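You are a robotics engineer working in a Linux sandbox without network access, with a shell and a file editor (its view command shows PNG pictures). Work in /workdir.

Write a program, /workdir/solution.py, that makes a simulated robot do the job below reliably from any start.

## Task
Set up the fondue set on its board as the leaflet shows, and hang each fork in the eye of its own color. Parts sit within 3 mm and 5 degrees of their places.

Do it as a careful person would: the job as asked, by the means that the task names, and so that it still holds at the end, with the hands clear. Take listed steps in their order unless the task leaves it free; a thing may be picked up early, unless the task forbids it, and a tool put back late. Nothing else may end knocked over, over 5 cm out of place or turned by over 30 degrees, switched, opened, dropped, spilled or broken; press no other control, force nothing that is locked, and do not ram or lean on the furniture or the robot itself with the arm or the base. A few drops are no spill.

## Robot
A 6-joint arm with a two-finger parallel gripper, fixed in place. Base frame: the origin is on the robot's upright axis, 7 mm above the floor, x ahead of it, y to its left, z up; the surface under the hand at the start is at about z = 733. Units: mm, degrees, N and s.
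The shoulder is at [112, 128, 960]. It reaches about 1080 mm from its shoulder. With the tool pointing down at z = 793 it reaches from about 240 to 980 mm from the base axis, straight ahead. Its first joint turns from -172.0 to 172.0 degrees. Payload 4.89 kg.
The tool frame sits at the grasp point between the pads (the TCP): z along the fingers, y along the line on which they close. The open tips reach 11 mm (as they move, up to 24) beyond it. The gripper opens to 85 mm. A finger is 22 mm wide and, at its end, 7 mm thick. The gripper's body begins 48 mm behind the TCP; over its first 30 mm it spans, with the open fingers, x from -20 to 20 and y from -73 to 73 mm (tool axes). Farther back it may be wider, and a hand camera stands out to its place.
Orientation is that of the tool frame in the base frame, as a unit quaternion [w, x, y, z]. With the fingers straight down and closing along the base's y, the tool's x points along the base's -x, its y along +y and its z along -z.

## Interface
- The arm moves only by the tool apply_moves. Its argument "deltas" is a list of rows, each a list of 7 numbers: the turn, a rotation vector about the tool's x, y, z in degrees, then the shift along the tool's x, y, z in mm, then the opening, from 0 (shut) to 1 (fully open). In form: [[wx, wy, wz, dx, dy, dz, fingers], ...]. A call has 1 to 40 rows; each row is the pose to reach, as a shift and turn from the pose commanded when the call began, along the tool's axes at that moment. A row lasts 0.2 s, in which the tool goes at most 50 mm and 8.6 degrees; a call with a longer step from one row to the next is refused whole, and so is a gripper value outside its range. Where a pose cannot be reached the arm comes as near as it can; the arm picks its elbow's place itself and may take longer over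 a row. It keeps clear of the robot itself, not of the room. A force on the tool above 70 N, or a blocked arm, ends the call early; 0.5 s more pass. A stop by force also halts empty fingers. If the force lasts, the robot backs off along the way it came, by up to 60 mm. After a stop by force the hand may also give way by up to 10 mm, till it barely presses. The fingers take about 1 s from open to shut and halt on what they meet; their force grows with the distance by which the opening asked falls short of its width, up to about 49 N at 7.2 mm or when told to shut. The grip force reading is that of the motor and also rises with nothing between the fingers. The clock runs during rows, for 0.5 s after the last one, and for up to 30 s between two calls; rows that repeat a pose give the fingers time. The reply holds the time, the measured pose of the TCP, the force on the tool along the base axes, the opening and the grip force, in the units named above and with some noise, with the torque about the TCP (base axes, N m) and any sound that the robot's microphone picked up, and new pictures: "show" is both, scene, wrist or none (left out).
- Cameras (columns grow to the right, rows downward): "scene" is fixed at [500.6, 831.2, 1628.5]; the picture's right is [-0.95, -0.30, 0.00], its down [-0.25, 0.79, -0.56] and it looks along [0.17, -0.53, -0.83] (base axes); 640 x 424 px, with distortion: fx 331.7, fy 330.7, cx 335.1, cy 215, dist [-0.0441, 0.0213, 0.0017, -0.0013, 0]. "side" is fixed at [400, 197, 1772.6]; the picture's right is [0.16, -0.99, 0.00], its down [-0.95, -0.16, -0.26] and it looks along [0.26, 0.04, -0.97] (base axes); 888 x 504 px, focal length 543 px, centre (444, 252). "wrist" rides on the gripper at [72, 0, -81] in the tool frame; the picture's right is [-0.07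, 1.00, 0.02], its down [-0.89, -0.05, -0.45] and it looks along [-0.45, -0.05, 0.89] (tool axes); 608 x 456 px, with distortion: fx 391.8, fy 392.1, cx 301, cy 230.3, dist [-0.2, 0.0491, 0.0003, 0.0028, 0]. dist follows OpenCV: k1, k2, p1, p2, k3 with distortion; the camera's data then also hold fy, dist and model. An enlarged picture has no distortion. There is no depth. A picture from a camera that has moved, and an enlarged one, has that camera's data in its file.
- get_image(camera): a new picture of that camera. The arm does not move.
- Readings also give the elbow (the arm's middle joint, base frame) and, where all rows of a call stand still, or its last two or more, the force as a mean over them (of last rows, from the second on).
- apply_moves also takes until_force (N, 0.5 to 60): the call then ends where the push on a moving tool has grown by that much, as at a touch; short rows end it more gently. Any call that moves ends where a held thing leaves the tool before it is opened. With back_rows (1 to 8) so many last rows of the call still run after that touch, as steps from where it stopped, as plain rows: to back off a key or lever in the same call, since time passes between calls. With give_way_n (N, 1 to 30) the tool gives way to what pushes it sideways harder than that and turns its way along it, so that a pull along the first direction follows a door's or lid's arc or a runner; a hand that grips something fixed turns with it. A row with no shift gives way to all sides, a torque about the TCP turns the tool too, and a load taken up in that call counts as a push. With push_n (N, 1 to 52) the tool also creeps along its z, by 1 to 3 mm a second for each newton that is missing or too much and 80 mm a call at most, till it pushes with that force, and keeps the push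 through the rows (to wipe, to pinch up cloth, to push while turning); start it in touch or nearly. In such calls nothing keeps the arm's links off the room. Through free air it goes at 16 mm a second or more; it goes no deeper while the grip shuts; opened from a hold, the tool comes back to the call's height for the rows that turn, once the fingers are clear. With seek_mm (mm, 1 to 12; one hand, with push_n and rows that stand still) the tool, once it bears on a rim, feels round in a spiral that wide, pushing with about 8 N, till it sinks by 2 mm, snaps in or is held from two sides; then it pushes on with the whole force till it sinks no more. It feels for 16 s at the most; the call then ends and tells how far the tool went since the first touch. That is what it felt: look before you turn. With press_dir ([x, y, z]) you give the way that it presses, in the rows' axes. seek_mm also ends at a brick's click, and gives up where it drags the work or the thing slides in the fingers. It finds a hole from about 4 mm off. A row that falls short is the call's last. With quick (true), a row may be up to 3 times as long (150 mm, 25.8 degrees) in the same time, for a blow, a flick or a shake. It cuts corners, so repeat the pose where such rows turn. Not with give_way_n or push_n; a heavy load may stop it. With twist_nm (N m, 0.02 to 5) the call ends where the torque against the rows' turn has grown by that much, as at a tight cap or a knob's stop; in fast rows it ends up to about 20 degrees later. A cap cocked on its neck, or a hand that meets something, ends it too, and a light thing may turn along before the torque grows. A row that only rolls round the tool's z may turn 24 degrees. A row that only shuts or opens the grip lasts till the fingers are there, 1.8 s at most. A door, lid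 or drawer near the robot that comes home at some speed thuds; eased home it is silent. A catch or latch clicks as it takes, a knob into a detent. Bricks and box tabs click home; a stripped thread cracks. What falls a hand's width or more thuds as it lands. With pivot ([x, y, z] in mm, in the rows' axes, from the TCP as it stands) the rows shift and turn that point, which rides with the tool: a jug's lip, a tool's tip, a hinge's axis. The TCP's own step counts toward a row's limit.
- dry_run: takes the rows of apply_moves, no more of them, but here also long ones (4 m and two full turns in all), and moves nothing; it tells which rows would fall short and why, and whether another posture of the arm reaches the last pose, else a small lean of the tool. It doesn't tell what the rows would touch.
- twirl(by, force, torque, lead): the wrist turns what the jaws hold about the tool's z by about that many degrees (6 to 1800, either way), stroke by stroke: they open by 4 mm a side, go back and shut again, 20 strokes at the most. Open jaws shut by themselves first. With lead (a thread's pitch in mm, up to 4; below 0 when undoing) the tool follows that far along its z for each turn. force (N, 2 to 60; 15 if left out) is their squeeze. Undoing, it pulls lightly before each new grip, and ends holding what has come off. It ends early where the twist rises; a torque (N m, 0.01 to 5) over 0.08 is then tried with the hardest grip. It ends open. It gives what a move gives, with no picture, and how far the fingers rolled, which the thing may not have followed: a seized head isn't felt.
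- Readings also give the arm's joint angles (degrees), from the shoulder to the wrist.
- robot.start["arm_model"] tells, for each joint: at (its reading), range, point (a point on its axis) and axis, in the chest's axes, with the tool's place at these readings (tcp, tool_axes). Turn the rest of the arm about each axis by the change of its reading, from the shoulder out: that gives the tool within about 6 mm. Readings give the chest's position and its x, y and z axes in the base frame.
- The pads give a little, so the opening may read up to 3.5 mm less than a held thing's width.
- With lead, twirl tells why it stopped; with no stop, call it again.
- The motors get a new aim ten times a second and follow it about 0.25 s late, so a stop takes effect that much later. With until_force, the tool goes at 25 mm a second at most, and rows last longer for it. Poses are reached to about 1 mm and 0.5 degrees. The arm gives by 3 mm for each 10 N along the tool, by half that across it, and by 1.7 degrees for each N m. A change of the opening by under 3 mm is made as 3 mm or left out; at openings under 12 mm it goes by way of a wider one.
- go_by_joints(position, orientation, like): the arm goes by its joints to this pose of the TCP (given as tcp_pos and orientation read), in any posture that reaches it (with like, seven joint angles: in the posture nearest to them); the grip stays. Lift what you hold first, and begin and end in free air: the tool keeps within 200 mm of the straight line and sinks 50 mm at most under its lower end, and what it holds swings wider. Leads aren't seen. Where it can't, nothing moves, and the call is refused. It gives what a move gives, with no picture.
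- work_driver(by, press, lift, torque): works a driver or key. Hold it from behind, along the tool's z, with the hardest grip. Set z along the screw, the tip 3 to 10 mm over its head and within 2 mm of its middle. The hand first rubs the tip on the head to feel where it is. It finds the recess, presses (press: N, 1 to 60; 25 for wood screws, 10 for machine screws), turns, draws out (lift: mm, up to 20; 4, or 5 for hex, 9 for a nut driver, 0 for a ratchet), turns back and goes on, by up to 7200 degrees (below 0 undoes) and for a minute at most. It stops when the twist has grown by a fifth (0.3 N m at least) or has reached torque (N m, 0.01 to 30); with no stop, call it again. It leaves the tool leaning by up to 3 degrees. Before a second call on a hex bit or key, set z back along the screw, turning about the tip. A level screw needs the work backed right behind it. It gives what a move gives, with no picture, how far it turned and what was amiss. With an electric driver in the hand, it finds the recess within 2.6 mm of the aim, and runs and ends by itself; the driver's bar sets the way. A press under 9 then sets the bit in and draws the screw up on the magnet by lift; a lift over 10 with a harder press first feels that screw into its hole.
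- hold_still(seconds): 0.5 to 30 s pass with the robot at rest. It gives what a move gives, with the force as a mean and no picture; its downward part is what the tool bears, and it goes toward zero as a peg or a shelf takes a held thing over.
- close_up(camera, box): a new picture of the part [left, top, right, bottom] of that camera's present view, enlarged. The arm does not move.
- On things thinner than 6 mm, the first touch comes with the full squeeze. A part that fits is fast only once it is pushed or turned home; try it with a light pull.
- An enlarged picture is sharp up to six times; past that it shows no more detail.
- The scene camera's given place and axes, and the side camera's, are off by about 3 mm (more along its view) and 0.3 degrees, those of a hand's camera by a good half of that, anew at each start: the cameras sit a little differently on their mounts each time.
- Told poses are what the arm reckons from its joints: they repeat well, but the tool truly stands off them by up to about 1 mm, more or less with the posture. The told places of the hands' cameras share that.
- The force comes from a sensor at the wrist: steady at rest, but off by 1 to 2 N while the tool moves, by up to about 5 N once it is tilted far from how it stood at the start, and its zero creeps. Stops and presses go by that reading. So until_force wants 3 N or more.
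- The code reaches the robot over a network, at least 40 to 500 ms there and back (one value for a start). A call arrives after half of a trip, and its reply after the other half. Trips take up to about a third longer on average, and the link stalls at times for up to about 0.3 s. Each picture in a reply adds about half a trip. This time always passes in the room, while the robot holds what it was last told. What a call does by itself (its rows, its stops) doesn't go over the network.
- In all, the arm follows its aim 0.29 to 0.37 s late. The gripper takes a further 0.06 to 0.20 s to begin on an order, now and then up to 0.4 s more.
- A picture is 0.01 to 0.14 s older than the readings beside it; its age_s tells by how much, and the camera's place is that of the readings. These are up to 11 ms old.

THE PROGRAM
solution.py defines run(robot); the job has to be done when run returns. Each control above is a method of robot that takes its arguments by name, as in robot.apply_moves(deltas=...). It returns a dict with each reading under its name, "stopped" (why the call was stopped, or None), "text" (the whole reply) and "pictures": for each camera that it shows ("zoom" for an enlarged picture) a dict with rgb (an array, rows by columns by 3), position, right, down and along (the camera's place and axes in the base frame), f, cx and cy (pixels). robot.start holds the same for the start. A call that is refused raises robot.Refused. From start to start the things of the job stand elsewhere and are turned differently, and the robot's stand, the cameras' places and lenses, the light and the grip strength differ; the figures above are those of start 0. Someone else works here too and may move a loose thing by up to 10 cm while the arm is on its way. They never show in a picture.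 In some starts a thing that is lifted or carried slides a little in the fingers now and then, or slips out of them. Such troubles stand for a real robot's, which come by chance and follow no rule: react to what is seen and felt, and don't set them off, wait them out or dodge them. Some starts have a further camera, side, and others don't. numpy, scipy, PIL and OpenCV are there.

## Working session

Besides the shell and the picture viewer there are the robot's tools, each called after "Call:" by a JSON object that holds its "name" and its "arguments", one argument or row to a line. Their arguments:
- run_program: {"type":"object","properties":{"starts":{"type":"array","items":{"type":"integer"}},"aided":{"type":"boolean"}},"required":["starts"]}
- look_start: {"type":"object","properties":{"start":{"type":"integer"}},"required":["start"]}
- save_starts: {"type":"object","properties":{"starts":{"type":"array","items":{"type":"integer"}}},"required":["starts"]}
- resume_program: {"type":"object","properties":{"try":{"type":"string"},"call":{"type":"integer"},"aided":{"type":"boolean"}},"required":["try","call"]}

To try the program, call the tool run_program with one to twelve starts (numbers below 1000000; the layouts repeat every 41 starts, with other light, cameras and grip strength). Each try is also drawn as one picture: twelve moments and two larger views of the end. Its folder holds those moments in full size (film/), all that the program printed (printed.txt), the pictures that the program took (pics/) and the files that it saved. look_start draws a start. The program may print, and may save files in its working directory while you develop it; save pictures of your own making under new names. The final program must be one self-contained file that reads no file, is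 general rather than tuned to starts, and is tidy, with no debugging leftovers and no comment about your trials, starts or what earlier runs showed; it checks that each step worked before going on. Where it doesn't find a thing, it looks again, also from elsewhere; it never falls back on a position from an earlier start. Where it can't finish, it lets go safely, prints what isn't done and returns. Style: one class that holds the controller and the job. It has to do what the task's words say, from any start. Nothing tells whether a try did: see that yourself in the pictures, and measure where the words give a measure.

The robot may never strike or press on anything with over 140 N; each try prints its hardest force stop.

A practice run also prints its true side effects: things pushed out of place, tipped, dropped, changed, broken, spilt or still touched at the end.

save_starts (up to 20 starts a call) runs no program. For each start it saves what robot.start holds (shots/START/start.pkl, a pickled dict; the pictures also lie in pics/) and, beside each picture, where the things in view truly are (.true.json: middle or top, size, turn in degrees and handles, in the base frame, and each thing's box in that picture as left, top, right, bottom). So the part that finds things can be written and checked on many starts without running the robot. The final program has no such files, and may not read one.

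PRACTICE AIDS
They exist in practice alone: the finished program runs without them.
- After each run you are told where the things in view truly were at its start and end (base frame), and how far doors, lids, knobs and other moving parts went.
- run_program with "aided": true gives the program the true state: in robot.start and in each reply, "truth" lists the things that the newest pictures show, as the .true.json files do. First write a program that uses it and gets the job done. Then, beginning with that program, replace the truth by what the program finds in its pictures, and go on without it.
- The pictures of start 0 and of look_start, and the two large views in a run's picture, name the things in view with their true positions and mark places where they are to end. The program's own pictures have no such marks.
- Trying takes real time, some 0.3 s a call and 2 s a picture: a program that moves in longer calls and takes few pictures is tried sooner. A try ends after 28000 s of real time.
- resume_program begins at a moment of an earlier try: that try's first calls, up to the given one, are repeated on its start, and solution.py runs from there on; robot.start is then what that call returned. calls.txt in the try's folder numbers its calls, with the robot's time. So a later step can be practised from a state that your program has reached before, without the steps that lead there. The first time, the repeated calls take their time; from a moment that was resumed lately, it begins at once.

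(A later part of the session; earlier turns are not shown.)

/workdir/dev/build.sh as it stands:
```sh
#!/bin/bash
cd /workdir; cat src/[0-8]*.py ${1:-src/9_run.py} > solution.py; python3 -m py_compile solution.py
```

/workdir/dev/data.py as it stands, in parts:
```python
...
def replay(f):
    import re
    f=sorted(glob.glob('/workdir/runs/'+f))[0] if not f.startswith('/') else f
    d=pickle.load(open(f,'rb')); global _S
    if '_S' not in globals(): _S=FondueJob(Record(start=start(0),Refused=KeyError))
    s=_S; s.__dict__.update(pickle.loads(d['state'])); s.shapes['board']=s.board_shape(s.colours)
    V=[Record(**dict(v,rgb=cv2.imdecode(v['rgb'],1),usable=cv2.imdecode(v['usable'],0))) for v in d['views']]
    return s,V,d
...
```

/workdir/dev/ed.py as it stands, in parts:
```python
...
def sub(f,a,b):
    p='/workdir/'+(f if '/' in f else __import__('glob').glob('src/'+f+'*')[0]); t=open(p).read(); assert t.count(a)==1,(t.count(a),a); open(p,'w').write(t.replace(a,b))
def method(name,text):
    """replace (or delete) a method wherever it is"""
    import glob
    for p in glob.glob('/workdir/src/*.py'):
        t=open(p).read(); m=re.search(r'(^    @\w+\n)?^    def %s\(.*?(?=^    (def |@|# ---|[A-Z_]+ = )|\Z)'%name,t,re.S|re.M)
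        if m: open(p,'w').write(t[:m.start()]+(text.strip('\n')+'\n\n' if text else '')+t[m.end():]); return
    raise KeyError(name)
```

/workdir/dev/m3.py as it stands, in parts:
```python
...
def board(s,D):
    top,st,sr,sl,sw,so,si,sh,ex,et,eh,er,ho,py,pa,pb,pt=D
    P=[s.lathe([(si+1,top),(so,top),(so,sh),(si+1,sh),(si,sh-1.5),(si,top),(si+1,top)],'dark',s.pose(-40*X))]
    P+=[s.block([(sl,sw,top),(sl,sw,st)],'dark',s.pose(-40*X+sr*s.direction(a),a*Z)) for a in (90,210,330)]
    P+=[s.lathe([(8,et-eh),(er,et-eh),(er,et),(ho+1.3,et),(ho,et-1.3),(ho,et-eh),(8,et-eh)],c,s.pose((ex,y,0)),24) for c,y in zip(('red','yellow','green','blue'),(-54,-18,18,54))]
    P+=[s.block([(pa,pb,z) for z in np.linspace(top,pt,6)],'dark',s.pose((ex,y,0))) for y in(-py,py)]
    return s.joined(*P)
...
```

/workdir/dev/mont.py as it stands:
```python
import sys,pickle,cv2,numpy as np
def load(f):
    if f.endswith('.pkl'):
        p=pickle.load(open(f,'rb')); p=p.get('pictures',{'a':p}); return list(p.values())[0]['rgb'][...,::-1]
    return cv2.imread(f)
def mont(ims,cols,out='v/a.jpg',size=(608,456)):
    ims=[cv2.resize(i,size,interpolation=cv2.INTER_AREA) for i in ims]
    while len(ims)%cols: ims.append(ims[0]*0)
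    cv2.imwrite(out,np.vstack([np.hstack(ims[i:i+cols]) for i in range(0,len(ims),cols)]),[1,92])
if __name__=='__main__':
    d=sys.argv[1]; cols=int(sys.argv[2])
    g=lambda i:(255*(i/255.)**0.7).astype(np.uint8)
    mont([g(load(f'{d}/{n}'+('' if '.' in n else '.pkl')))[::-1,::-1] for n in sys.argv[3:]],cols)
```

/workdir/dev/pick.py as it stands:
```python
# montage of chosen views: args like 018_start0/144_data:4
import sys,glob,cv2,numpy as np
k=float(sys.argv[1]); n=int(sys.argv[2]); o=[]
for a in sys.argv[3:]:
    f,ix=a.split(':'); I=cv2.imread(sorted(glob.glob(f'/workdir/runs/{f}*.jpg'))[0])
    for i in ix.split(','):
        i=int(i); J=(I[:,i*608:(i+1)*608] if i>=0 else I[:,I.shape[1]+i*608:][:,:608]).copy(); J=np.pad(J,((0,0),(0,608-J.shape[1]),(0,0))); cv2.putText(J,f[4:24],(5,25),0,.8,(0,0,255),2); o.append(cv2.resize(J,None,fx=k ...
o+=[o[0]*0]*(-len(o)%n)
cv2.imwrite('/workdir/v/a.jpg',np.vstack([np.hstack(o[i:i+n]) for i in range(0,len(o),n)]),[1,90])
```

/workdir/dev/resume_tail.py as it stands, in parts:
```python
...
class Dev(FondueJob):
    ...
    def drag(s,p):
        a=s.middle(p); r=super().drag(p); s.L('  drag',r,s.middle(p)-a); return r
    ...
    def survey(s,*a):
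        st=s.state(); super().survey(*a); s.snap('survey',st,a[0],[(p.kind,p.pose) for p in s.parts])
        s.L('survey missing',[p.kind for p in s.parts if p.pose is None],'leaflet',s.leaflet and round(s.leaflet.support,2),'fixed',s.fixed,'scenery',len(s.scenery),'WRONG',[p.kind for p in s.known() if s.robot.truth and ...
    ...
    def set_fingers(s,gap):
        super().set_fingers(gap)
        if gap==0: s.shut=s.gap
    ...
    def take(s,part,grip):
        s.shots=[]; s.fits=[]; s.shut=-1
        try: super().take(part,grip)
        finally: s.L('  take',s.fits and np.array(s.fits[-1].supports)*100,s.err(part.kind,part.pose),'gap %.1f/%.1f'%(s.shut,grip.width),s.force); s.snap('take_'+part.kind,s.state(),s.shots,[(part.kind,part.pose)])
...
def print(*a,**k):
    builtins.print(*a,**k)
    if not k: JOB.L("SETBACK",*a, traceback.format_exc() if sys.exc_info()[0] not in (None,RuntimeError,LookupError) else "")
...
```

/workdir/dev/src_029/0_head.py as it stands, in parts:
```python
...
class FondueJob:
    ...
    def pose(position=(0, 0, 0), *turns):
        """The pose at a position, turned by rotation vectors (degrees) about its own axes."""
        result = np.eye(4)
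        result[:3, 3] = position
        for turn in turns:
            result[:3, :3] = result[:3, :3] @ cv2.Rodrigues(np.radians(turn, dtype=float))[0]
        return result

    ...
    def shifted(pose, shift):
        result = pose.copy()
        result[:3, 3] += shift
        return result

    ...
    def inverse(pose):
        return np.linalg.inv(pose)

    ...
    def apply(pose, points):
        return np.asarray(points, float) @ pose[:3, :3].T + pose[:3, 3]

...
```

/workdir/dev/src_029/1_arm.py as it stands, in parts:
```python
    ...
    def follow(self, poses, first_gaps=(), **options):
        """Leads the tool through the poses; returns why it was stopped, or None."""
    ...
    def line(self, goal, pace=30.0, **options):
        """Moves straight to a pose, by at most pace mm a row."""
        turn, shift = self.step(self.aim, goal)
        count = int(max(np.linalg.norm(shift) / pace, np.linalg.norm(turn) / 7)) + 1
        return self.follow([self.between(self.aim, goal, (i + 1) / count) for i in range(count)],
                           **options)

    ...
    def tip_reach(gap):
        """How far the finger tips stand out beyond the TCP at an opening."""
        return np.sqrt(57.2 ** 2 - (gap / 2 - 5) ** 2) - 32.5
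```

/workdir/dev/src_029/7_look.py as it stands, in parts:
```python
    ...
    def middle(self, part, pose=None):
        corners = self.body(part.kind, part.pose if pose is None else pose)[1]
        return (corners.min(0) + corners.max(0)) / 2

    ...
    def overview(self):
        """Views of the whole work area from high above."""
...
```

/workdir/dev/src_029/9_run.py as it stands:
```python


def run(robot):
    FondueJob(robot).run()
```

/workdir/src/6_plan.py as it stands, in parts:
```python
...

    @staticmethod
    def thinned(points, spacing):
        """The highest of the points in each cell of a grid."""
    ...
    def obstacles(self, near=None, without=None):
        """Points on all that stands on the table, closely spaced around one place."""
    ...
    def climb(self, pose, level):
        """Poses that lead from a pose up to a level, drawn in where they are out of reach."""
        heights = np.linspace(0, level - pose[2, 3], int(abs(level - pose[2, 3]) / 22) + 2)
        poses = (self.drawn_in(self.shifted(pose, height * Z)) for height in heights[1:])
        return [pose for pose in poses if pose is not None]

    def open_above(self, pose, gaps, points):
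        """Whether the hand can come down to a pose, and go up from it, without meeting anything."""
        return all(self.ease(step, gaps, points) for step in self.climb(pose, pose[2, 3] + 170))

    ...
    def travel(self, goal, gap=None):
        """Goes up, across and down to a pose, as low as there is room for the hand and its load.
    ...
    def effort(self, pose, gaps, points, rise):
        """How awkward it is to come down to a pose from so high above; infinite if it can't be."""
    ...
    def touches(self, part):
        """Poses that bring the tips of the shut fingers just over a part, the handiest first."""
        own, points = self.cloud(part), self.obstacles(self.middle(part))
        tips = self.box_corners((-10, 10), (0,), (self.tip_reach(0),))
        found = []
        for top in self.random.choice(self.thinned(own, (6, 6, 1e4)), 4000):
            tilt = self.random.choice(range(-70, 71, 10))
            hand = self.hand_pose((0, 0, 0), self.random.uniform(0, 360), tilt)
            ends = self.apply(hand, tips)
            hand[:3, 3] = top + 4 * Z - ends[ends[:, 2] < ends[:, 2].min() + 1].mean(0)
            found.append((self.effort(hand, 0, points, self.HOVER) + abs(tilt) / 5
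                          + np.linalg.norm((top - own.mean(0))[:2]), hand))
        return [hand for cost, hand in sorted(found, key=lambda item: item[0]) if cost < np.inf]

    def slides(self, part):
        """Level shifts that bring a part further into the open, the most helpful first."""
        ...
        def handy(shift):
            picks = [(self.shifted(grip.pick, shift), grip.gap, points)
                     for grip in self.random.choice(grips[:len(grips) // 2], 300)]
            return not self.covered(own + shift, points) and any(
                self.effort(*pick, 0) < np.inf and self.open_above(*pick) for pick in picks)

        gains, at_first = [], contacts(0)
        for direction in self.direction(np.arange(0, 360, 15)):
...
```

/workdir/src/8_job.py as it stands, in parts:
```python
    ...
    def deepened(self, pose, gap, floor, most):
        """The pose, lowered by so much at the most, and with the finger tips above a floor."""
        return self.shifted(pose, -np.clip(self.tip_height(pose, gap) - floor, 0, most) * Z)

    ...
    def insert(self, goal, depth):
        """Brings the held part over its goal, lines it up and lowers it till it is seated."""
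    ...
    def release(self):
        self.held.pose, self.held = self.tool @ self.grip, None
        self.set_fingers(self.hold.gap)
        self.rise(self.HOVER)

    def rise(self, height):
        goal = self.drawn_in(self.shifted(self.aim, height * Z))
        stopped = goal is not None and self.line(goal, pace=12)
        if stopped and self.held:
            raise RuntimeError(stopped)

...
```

Call:
{"name": "resume_program", "arguments": {
  "try": "029_start17",
  "call": 413,
  "aided": true
}}

```text
start 17: the program ran to its end; ended at 1439 s after 197 calls; force stops 0; side effects: none; picture: runs/034_start17/film.png
truly, at the start (base frame, mm): fondue board middle [913.0, 244.0, 807.0], turned 158.0 degrees; burner cup middle [779.0, 112.0, 764.0], turned 54.0 degrees; burner cover middle [732.0, 361.0, 759.0], turned 61.0 degrees; stand leg middle [832.0, -174.0, 794.0], turned 52.0 degrees; stand leg middle [864.0, -198.0, 794.0], turned 52.0 degrees; stand leg middle [895.0, -222.0, 794.0], turned 51.0 degrees; stand ring middle [939.0, -30.0, 758.0], turned 157.0 degrees; fondue pot middle [989.0, 461.0, 781.0], turned 178.0 degrees; pot lid middle [818.0, 486.0, 769.0], turned 164.0 degrees; green fondue fork middle [724.0, -105.0, 771.0], turned -102.0 degrees; red fondue fork middle [773.0, -36.0, 771.0], turned -114.0 degrees; blue fondue fork middle [756.0, -76.0, 771.0], turned -114.0 degrees; yellow fondue fork middle [772.0, -8.0, 771.0], turned -118.0 degrees
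truly, at the end (base frame, mm): fondue board middle [913.0, 244.0, 807.0], turned 158.0 degrees; burner cup middle [948.0, 229.0, 779.0], turned 115.0 degrees; burner cover middle [949.0, 229.0, 795.0], turned 45.0 degrees; stand leg middle [929.0, 182.0, 805.0], turned 68.0 degrees; stand leg middle [919.0, 270.0, 805.0], turned 128.0 degrees; stand ring middle [949.0, 229.0, 844.0], turned 112.0 degrees; fondue pot middle [980.0, 228.0, 876.0], turned 178.0 degrees; pot lid middle [948.0, 230.0, 918.0], turned 149.0 degrees; green fondue fork middle [816.0, 265.0, 847.0], turned 158.0 degrees; red fondue fork middle [843.0, 330.0, 847.0], turned 158.0 degrees; blue fondue fork middle [803.0, 232.0, 847.0], turned 157.0 degrees; yellow fondue fork middle [830.0, 297.0, 847.0], turned 160.0 degrees
The fondue set is set up.
```

```bash
cd /workdir && grep "FIND red\|drag\|press\|put down\|SETBACK\|stop" runs/033_start13/log.txt | cut -c1-150 | head -60; grep "FIND yel\|drag\|press\|put down\|SETBACK" runs/034_start17/log.txt | cut -c1-150 | head
```

```text
#6 t974 c5 FIND red fork err[ 1.8 -0.2 -0.2] tilt 90.1/90 yaw 166/155
#12 t993 c12 FIND red fork err[ 2.  -0.1 -0.6] tilt 89.8/90 yaw -5/155
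#18 t1011 c18 FIND red fork err[ 2.1 -0.4 -0.5] tilt 90.0/90 yaw -108/155
#23 t1056 c42   press [ 0.8  0.6 -3.6] tilt 50 [ 0.9 -0.1  6.8]
#42 t1089 c48   drag True [-18.4  -6.3   0.1]
#48 t1107 c52 FIND red fork err[ 1.2 -0.6  0.4] tilt 90.6/90 yaw 109/177
#53 t1160 c78   press [ -0.   -0.3 -31.4] tilt 50 [-0.8  0.   1.1]
#72 t1193 c85   drag True [-66.9   7.   -8.3]
#78 t1211 c88 FIND red fork err[ 1.2 -1.6  1. ] tilt 98.7/98 yaw 100/-70
#83 t1253 c106   press [  0.8  -1.  -22.8] tilt 10 [ 0.2 -3.9  5. ]
#102 t1286 c112   drag True [ 0.3  1.9 -1.5]
#108 t1303 c115 FIND red fork err[ 1.9 -1.6  1. ] tilt 98.3/98 yaw 123/-69
#113 t1343 c132   press [  1.4  -0.4 -24.5] tilt 0 [ 1.4 -4.7  6.6]
#132 t1376 c139   drag True [-0.6  1.1 -1.8]
#138 t1394 c142 FIND red fork err[ 1.6 -1.3  0.5] tilt 98.3/98 yaw 104/-70
#143 t1431 c157   press [  1.3  -0.2 -22.6] tilt 10 [ 2.4 -3.5  5.7]
#162 t1464 c163   drag True [-2.2  3.1 -0.9]
#168 t1481 c165 FIND red fork err[ 1.6 -0.9  0.3] tilt 97.4/97 yaw 109/-69
#173 t1523 c186   press [  0.7  -0.1 -22.1] tilt 20 [ 1.4 -3.4  4.6]
#192 t1555 c191   drag True [-2.2  3.7 -0.5]
#198 t1573 c194 FIND red fork err[ 1.3 -1.5  0.3] tilt 97.0/97 yaw 87/-69
#203 t1614 c211   press [ -0.4   0.  -22.5] tilt 0 [-1.2 -2.3  2.3]
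#222 t1647 c218   drag True [-0.8  1.  -1.4]
#228 t1665 c221 FIND red fork err[ 1.8 -0.7  1.1] tilt 96.2/97 yaw 133/-70
#233 t1705 c238   press [  1.   -0.7 -22.5] tilt 10 [ 0.4 -5.4  6.4]
#252 t1738 c243   drag True [-0.3  6.6  0.1]
#258 t1754 c246 FIND red fork err[ 2.3 -1.1  0.1] tilt 95.5/96 yaw 98/-69
#263 t1798 c267   press [  1.7  -0.8 -21.7] tilt 10 [ 1.3 -5.1  7.7]
#282 t1831 c273   drag True [-3.3  0.   1.8]
#288 t1848 c275 FIND red fork err[ 2.  -1.3 -0.2] tilt 95.4/96 yaw 120/-71
#293 t1890 c294   press [  0.2  -0.4 -21. ] tilt 10 [-1.  -2.2  2.5]
#312 t1923 c300   drag True [-0.6  6.7  3.8]
#318 t1940 c303 FIND red fork err[ 2.6 -1.6 -0.1] tilt 95.3/96 yaw 85/-71
#323 t1982 c322   press [  0.   -0.5 -20.6] tilt 10 [-1.  -2.6  4.2]
#342 t2015 c327   drag True [-0.9 -0.3  2.8]
#348 t2031 c329 FIND red fork err[ 1.4 -1.1  0.2] tilt 94.8/96 yaw 127/-71
#353 t2072 c346   press [ -0.6   0.3 -18.5] tilt 10 [-1.1 -1.7  1.2]
#372 t2105 c352   drag True [-11.   12.7  -5.3]
#378 t2122 c355 FIND red fork err[ 1.  -0.9  1.6] tilt 89.8/90 yaw -3/104
    #394 stop stopped in row 2: the force on the tool  [-1.0, -0.5, 1.8] gap 12.8 tcp [736.0, 433.5, 876.5]
    #420 stop stopped in row 2: the force on the tool  [-3.4, -1.4, 4.5] gap 12.8 tcp [741.1, 374.6, 877.4]
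    #450 stop stopped in row 2: the force on the tool  [-2.6, -1.0, 4.3] gap 12.8 tcp [730.0, 341.2, 875.9]
    #478 stop stopped in row 2: the force on the tool  [-3.0, -0.8, 4.7] gap 12.8 tcp [719.7, 308.8, 870.5]
#509 t2434 c367 SETBACK The fondue set is set up. 
#6 t918 c4 FIND yellow fork err[-1.3  1.2  0.5] tilt 90.5/90 yaw -22/-91
#12 t960 c46 FIND yellow fork err[-1.7  0.9  0.5] tilt 90.1/90 yaw -34/-91
#18 t1002 c78 FIND yellow fork err[-1.6  0.7  0.8] tilt 90.0/90 yaw -34/-91
#23 t1054 c135   press [ -0.5  -0.  -11.7] tilt 70 [-0.7  0.5  5.2]
#40 t1086 c138   drag True [-29.5 -73.9  -1. ]
#46 t1101 c140 FIND yellow fork err[-1.7  1.4  0.8] tilt 89.6/90 yaw -27/-94
#58 t1146 c152   put down tilt 90 [797.1 126.2 757.2]
#64 t1158 c154 FIND yellow fork err[-1.9  1.6  0.3] tilt 89.3/90 yaw 64/150
#95 t1218 c157   press [  2.1  -0.3 -80.2] tilt 57 [-1.1 -0.7  3.2]
#197 t1438 c168 SETBACK The fondue set is set up. 
```

```bash
cd /workdir && export OMP_NUM_THREADS=1 OPENBLAS_NUM_THREADS=1 && dev/build.sh dev/off_tail.py && python3 dev/pick.py 0.8 3 033_start13/078_find:0,1,2 033_start13/168_find:0,1,2; cat > dev/t21.py <<'EOF'
from data import *
for f in sys.argv[1:]:
    s,V,d=replay(f)
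    part=[p for p in s.parts if p.kind==d['kind']][0]
    nop=lambda *a,**k:None
    s.travel=s.set_fingers=s.follow=s.line=s.rise=s.survey=s.overview=s.put_down=s.take=nop; s.grip=np.eye(4)
    def press(w): print('tip in fork',s.apply(s.inverse(part.pose)@w[0],s.tip_reach(0)*Z),'shift in board',s.board[:3,:3].T@(w[-1]-w[0])[:3,3],'hand x.axis %.2f'%(w[0][:3,0]@part.pose[:3,2]),'fork',(s.inverse(s.board)@part.pose)[:3,2:].T)
    s.press=press; s.drag(part)
EOF
cd dev; python3 t21.py 033_start13/108_find_red_fork.pkl 033_start13/168_find_red_fork.pkl; cd ..; sed -n '/#64 /,/#101 /p' runs/034_start17/log.txt | cut -c1-200
```

```text
tip in fork [-11.12  11.44  -0.12] shift in board [ 89.23 -45.14   0.  ] hand x.axis 0.53 fork [[  0.62  -0.78  -0.11]
 [139.18  -0.57  14.94]]
tip in fork [ 2.71 10.31  8.97] shift in board [ 73.41 -15.38   0.  ] hand x.axis 0.71 fork [[  0.63  -0.77  -0.1 ]
 [144.84  -3.38  15.15]]
#64 t1158 c154 FIND yellow fork err[-1.9  1.6  0.3] tilt 89.3/90 yaw 64/150
#64 t1158 c155   plan yellow fork cost 26/38 tilt 30 gap 21
#74 t1182 c155   take [91.1] err[-2.6 -0.3 -0.7] tilt 89.3/90 yaw 65/59 gap 13.7/12.8 [0.5 0.6 1.7]
#79 t1190 c156   held slid 5.2 [76, 45, 65, 63, 57, 48] prior err[-0.8 -0.9 -2.7] tilt 0.3/2 yaw 158/163 post err[ 1.6 -0.7 -2.2] tilt 1.9/2 yaw 158/163
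#83 t1192 c157   held slid 0.2 [76, 77, 60, 58, 53, 44] prior err[ 1.4 -0.3 -1.8] tilt 0.1/3 yaw 158/163 post err[ 1.4 -0.3 -2. ] tilt 0.1/3 yaw 158/163
    #85 stop stopped in row 8: the force on the tool  [-1.1, -0.7, 2.0] gap 13.2 tcp [807.1, 306.6, 983.5]
#85 t1197 c157   lower short 89.7 xy [-0.4 -0.3] F [-1.1 -0.7  2. ]
#89 t1199 c157   held slid 0.2 [77, 76, 61, 60, 56, 42] prior err[ 1.4 -0.6 -2.2] tilt 0.1/3 yaw 158/162 post err[ 1.4 -0.7 -2.4] tilt 0.1/3 yaw 158/162
    #94 stop stopped in row 8: the force on the tool  [-1.1, -0.2, 1.6] gap 13.2 tcp [807.6, 306.7, 983.4]
#94 t1206 c157   lower short 89.4 xy [ 0.1 -0.3] F [-1.1 -0.2  1.6]
#95 t1218 c157   press [  2.1  -0.3 -80.2] tilt 57 [-1.1 -0.7  3.2]
    #96 stop stopped in row 6: the force on the tool  [-1.4, -0.6, 2.2] gap 13.2 tcp [808.8, 306.7, 893.3]
#96 t1220 c157   lower short -0.7 xy [-0.1  0.4] F [-1.4 -0.6  2.2]
#102 t1233 c158   examine yellow fork True True [72, 71] off [ 0.3 -0.1  0. ] err[-1.1  1.  -1.4] tilt 0.2/0 yaw 160/160
#106 t1242 c158 FIND green fork err[-0.9  1.7 -0.8] tilt 90.1/90 yaw -103/-104
#106 t1242 c160   plan green fork cost 17/25 tilt 35 gap 27
#116 t1261 c160   take [88.5] err[-1.1  0.3 -0.8] tilt 90.1/90 yaw -103/-104 gap 12.8/12.8 [-0.3 -0.2  1.6]
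#121 t1269 c160   held slid 1.2 [77, 69, 58, 56, 57, 55] prior err[ 0.3  0.7 -0.2] tilt 0.1/0 yaw 158/158 post err[ 0.5 -0.   0.1] tilt 0.1/0 yaw 157/158
    #127 stop stopped in row 3: the force on the tool  [0.8, -1.1, 2.0] gap 12.8 tcp [806.5, 242.5, 896.9]
#127 t1284 c161   lower short 2.0 xy [ 0.6 -0.9] F [ 0.8 -1.1  2. ]
#133 t1298 c161   examine green fork True True [51, 56] off [ 0.8 -0.3  0.1] err[-0.9  0.7 -1.4] tilt 0.4/0 yaw 157/158
#137 t1307 c161 FIND blue fork err[-0.8  0.2  0.9] tilt 89.2/90 yaw -115/-115
#137 t1307 c162   plan blue fork cost 1/9 tilt 34 gap 27
#147 t1325 c162   take [76.9] err[-0.6  0.5 -0.1] tilt 89.2/90 yaw -115/-115 gap 12.8/12.8 [-0.4 -0.2  1.4]
#152 t1334 c165   held slid 2.6 [68, 47, 54, 55, 14, 20, 36, 43, 43, 16, 30, 23, 19, 21, 18, 18, 15, 7, 12, 12, 15, 3, 13, 13, 13, 13, 6, 7, -6, -5] prior err[-0.5 -0.5 -1. ] tilt 0.5/1 yaw 158/158 po
#156 t1339 c166   held slid 0.4 [67, 65, 55, 56, 54, 30] prior err[ 0.7  0.1 -0.1] tilt 0.1/0 yaw 158/158 post err[0.4 0.3 0.2] tilt 0.2/0 yaw 158/158
    #162 stop stopped in row 3: the force on the tool  [-1.2, -0.9, 1.7] gap 12.8 tcp [794.7, 213.5, 896.7]
#162 t1354 c166   lower short 1.5 xy [ 0.3 -0.7] F [-1.2 -0.9  1.7]
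#168 t1368 c166   examine blue fork True True [43, 58] off [ 1.6 -0.7  0.4] err[-2.1  1.8 -1. ] tilt 0.5/0 yaw 159/157
#172 t1378 c166   examine blue fork True True [45, 61] off [ 1.6 -0.3  1.2] err[-2.3  1.5 -0.3] tilt 0.7/0 yaw 159/157
#176 t1388 c167   examine green fork True True [51, 60] off [ 0.4 -0.3  0. ] err[-0.3  0.4 -1.4] tilt 0.9/0 yaw 158/158
#184 t1404 c167   examine yellow fork True True [64, 78, 88, 90] off [0.3 0.1 0.1] err[-1.2  0.8 -1.4] tilt 0.3/0 yaw 161/160
#188 t1412 c167   examine red fork True True [72, 80] off [ 0.4 -0.4  0. ] err[-0.5  0.9 -1.5] tilt 0.7/0 yaw 158/158
#192 t1422 c168   examine lid True True [90, 90] off [ 0.6 -0.4 -0. ] err[-0.6  0.6 -1. ] tilt 0.1/0 yaw -15/149
#196 t1433 c168   examine pot True True [63, 82] off [-0.6  0.   0.1] err[-1.7  1.2 -1. ] tilt 0.3/0 yaw -2/178
#197 t1438 c168 SETBACK The fondue set is set up. 
#197 t1438 c168 end
```

View /workdir/v/a.jpg

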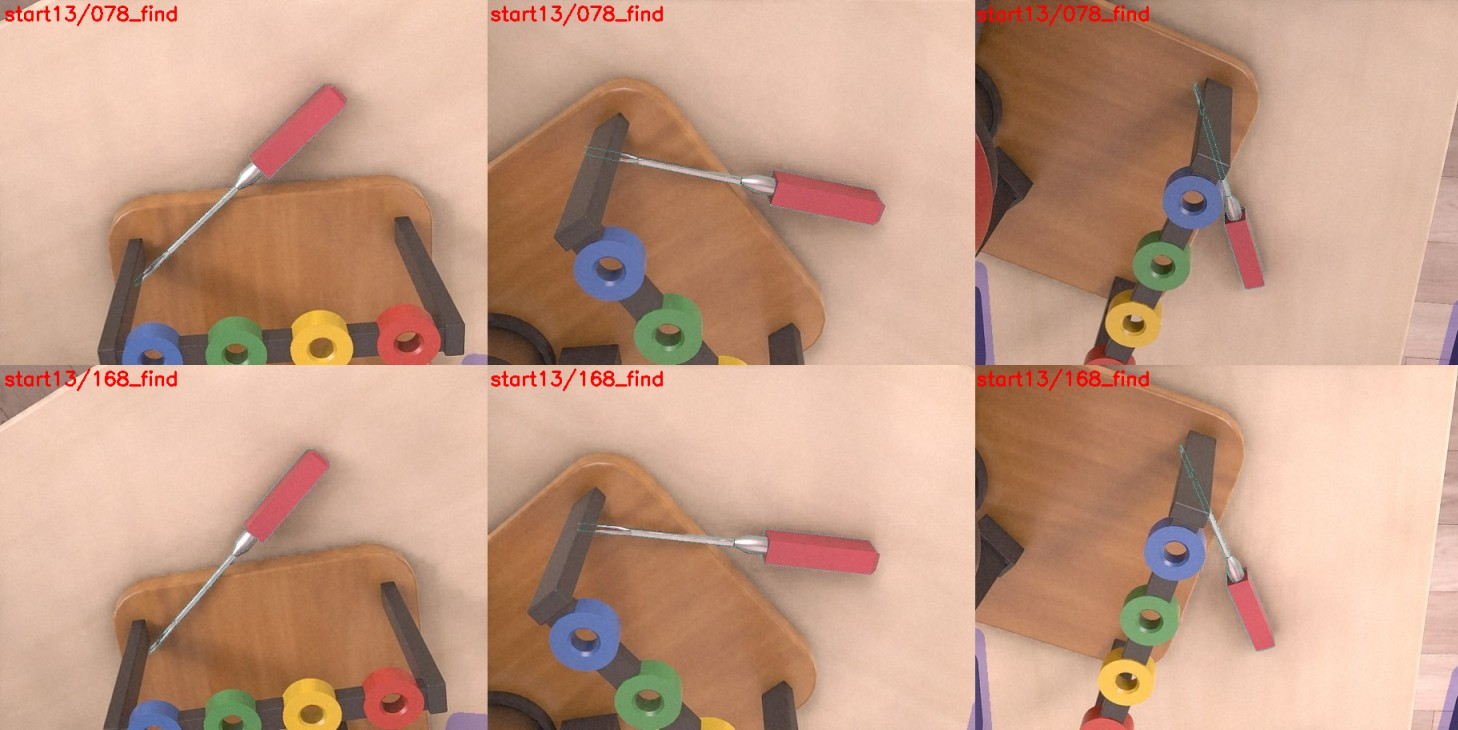

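```bash
cd /workdir && export OMP_NUM_THREADS=1 OPENBLAS_NUM_THREADS=1 && python3 - <<'EOF'
import sys; sys.path.insert(0,'dev')
from ed import *
sub('6','''        return [hand for cost, hand in sorted(found, key=lambda item: item[0]) if cost < np.inf]
''','''        return [Record(pick=hand, width=0, gap=0)
                for cost, hand in sorted(found, key=lambda item: item[0]) if cost < np.inf]
''')
sub('6','''            picks = [(self.shifted(grip.pick, shift), grip.gap, points)
                     for grip in self.random.choice(grips[:len(grips) // 2], 300)]
            return not self.covered(own + shift, points) and any(
                self.effort(*pick, 0) < np.inf and self.open_above(*pick) for pick in picks)
''','''            return not self.covered(own + shift, points) and any(
                self.accessible(self.shifted(grip.pick, shift), grip.gap, points)
                for grip in self.random.choice(grips[:len(grips) // 2], 300))
''')
sub('6','''    @staticmethod
    def covered(''','''    def accessible(self, pose, gap, points):
        return (self.effort(pose, gap, points, self.HOVER) < np.inf
                and self.open_above(pose, gap, points))

    @staticmethod
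    def covered(''')
sub('6','"""Poses that bring the tips of the shut fingers just over a part, the handiest first."""','"""Ways to bring the tips of the shut fingers just over a part, the handiest first."""')
t=open('src/6_plan.py').read().rstrip('\n')
open('src/6_plan.py','w').write(t+'''

    def plan_drag(self, part):
        """A grip, or else a touch, with the way along which it slides a part into the open."""
        points, shifts = self.obstacles(self.middle(part), part), self.slides(part)
        grips = (grip for grip in self.grips(part, part.pose)
                 if self.accessible(grip.pick, grip.gap, points))
        for choice in (grips, self.touches(part)):
            for shift, grip in itertools.product(shifts, itertools.islice(choice, 60)):
                shares = np.linspace(0, 1, int(np.linalg.norm(shift) / 4) + 2)
                way = [self.shifted(grip.pick, share * shift) for share in shares]
                if (all(self.effort(pose, grip.width, points, 0) < np.inf for pose in way[::-2])
                        and self.accessible(way[-1], grip.gap, points)):
                    return grip, way
        return None, None

''')
method('drag','''
    def pull(self, part, grip, shift):
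        """Slides a part between the fingers."""
        self.take(part, grip)
        self.line(self.shifted(self.aim, shift + Z), pace=4, until_force=8)
        self.let_down(self.aim, 20)

    def wipe(self, part, way):
        """Slides a part under the finger tips, which may have to come to it along that way."""
        points = self.obstacles(self.middle(part), part)
        entry = next(i for i, pose in enumerate(way) if self.open_above(pose, 0, points))
        descent = [self.shifted(way[entry], height * Z) for height in range(20, 0, -2)]
        self.travel(self.climb(way[entry], way[entry][2, 3] + 170)[-1], 0)
        self.set_fingers(0)
        self.travel(descent[0])
        if self.follow(descent + way[entry::-1], until_force=5):
            self.line(descent[0], pace=4)
        else:
            self.press(way[:1] * 5 + way)
            part.pose, part.fallen = self.shifted(part.pose, (way[-1] - way[0])[:3, 3]), True
        self.rise(self.HOVER)
        self.survey(self.overview(), part)

    def drag(self, part):
        """Slides a part into the open; returns whether there was a way."""
        grip, way = self.plan_drag(part)
        if grip and grip.width:
            self.pull(part, grip, (way[-1] - way[0])[:3, 3])
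        elif grip:
            self.wipe(part, way)
        return grip is not None
''')
method('put_down','''
    def let_down(self, pose, most):
        """Lowers the tool to a pose, or so far beyond at the most, and lets go of the part."""
        self.line(self.deepened(pose, self.gap, self.table + 1, most), pace=2.5, until_force=5)
        self.held.fallen = True
        self.release()

    def put_down(self, pose):
        """Sets the held part down on the table, with the tool at or just above a pose."""
        kind = self.held.kind
        try:
            self.rise(40)
            self.travel(self.shifted(pose, 35 * Z))
        except RuntimeError as setback:
            print(f"{kind}: {setback}")
            pose = self.shifted(self.aim, (pose[2, 3] + 10 - self.aim[2, 3]) * Z)
        if self.held:
            self.let_down(pose, 3)
''')
EOF
awk 'length>100{print FILENAME": "FNR}' src/*.py; dev/build.sh dev/resume_tail.py
```

```text
(no output)
```

Call:
{"name": "resume_program", "arguments": {
  "try": "029_start13",
  "call": 456,
  "aided": true
}}

```text
start 13: the program ran to its end; ended at 1772 s after 283 calls; force stops 0; side effects: none; picture: runs/035_start13/film.png
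truly, at the start (base frame, mm): fondue board middle [831.0, 347.0, 787.0], turned 162.0 degrees; burner cup middle [637.0, 214.0, 744.0], turned -141.0 degrees; burner cover middle [627.0, 340.0, 739.0], turned 176.0 degrees; stand leg middle [925.0, 52.0, 775.0], turned 58.0 degrees; stand leg middle [957.0, 30.0, 775.0], turned 56.0 degrees; stand leg middle [989.0, 9.0, 775.0], turned 56.0 degrees; stand ring middle [881.0, 145.0, 739.0], turned 142.0 degrees; fondue pot middle [900.0, 522.0, 761.0], turned 0.0 degrees; pot lid middle [695.0, 576.0, 750.0], turned 171.0 degrees; green fondue fork middle [703.0, 125.0, 752.0], turned -85.0 degrees; red fondue fork middle [707.0, 78.0, 752.0], turned -75.0 degrees; blue fondue fork middle [711.0, 32.0, 752.0], turned -85.0 degrees; yellow fondue fork middle [714.0, -15.0, 752.0], turned -85.0 degrees
truly, at the end (base frame, mm): fondue board middle [834.0, 346.0, 787.0], turned 161.0 degrees; burner cup middle [871.0, 334.0, 760.0], turned -65.0 degrees; burner cover middle [870.0, 334.0, 775.0], turned 126.0 degrees; stand leg middle [855.0, 286.0, 785.0], turned 71.0 degrees; stand leg middle [921.0, 344.0, 785.0], turned 12.0 degrees; stand leg middle [838.0, 371.0, 785.0], turned 132.0 degrees; stand ring middle [871.0, 333.0, 824.0], turned 82.0 degrees; fondue pot middle [903.0, 334.0, 856.0], turned -179.0 degrees; pot lid middle [871.0, 333.0, 897.0], turned 155.0 degrees; green fondue fork middle [739.0, 360.0, 827.0], turned 162.0 degrees; red fondue fork middle [761.0, 426.0, 827.0], turned 72.0 degrees; blue fondue fork middle [727.0, 327.0, 827.0], turned 162.0 degrees; yellow fondue fork middle [750.0, 393.0, 827.0], turned 161.0 degrees
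red fork: the board is no longer where it was
The fondue set is set up.
```

```bash
cd /workdir && grep "FIND red\|drag\|press\|put down\|SETBACK\|stop" $(ls -d runs/*_start13 | tail -1)/log.txt | cut -c1-150 | head -40
```

```text
#6 t974 c5 FIND red fork err[ 1.7 -0.3  0. ] tilt 90.2/90 yaw 163/155
#12 t994 c14 FIND red fork err[ 1.9 -0.2  0.1] tilt 90.4/90 yaw 148/155
#18 t1014 c22 FIND red fork err[ 1.8 -0.3 -0.4] tilt 89.8/90 yaw -64/155
#23 t1062 c98   press [ 0.5 -0.1 -9.5] tilt 40 [-0.7  0.   0.6]
#42 t1094 c105   drag True [ 2.9 -1.5 -0.4]
#48 t1113 c109 FIND red fork err[ 0.8 -0.5  0.7] tilt 90.9/90 yaw 141/177
#53 t1161 c187   press [ 0.6  0.3 -3.6] tilt 50 [0.1 0.6 6.2]
#72 t1194 c194   drag True [-18.1  -6.8  -0.4]
#78 t1212 c198 FIND red fork err[ 1.5 -0.3  0.3] tilt 90.3/90 yaw -159/177
#90 t1270 c280   drag True [-95.8  26.4 -14.3]
#96 t1287 c283 FIND red fork err[ 1.4 -1.2  0.7] tilt 96.1/96 yaw 135/-48
#107 t1340 c306   drag True [-38.2  65.2   0.8]
#113 t1352 c308 FIND red fork err[ 2.3 -0.9  0.3] tilt 90.0/90 yaw -138/132
#125 t1382 c311 SETBACK red fork: the board is no longer where it was 
    #128 stop stopped in row 16: the force on the tool [-0.5, -0.4, 0.3] gap 12.8 tcp [610.5, 490.3, 760.2]
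#130 t1399 c311   put down tilt 90 [632.8 465.9 738.8]
#141 t1428 c315 FIND red fork err[ 1.8 -0.9  0.3] tilt 90.0/90 yaw -138/132
#151 t1454 c319 FIND red fork err[ 2.3 -1.   0.3] tilt 90.0/90 yaw -138/132
    #170 stop stopped in row 2: the force on the tool  [-2.1, -1.5, 4.3] gap 12.8 tcp [754.8, 404.6, 876.4]
    #195 stop stopped in row 2: the force on the tool  [-2.4, -1.0, 3.8] gap 12.8 tcp [744.7, 375.6, 877.1]
    #223 stop stopped in row 2: the force on the tool  [-2.7, -0.6, 3.8] gap 12.8 tcp [734.2, 343.1, 877.3]
    #252 stop stopped in row 40: the force on the tool [-2.8, -1.5, 4.8] gap 12.8 tcp [721.9, 307.7, 872.6]
#283 t1772 c335 SETBACK The fondue set is set up. 
```

```bash
cd /workdir && ls src dev && cat dev/build.sh && wc -l src/*.py && cat src/9_run.py && ls runs | tail -20
```

```text
dev:
base.py
build.sh
collect_tail.py
data.py
drag_extra.py
drag_tail.py
drop_extra.py
drop_tail.py
drops.sh
ed.py
hand_tail.py
leaf.py
leaflets.pkl
lg.sh
log_tail.py
m2.py
m3.py
m4.py
m5.py
m6.py
meas.py
mont.py
off_tail.py
pick.py
resume.txt
resume_extra.py
resume_tail.py
sim.py
sol_015.py
src_020
src_023
src_024
src_029
st.py
stat.py
summ.py
t1.py
t10.py
t11.py
t12.py
t13.py
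t14.py
t15.py
t16.py
t17.py
t18.py
t19.py
t2.py
t20.py
t21.py
t3.py
t4.py
t5.py
t6.py
t7.py
t8.py
t9.py
t_prof.py
tr.py
x2_tail.py
x_tail.py

src:
0_head.py
1_arm.py
2_cam.py
3_shapes.py
4_fit.py
5_search.py
6_plan.py
7_look.py
8_job.py
9_run.py
#!/bin/bash
cd /workdir; cat src/[0-8]*.py ${1:-src/9_run.py} > solution.py; python3 -m py_compile solution.py
   111 src/0_head.py
   125 src/1_arm.py
   126 src/2_cam.py
   127 src/3_shapes.py
   191 src/4_fit.py
   234 src/5_search.py
   353 src/6_plan.py
   366 src/7_look.py
   417 src/8_job.py
     4 src/9_run.py
  2054 total


def run(robot):
    FondueJob(robot).run()
025_start9
026_start31
027_start31
028_start24
028_start26
028_start3
028_start31
028_start34
028_start8
029_start13
029_start17
029_start26
029_start3
029_start36
029_start8
030_start13
031_start17
033_start13
034_start17
035_start13
```

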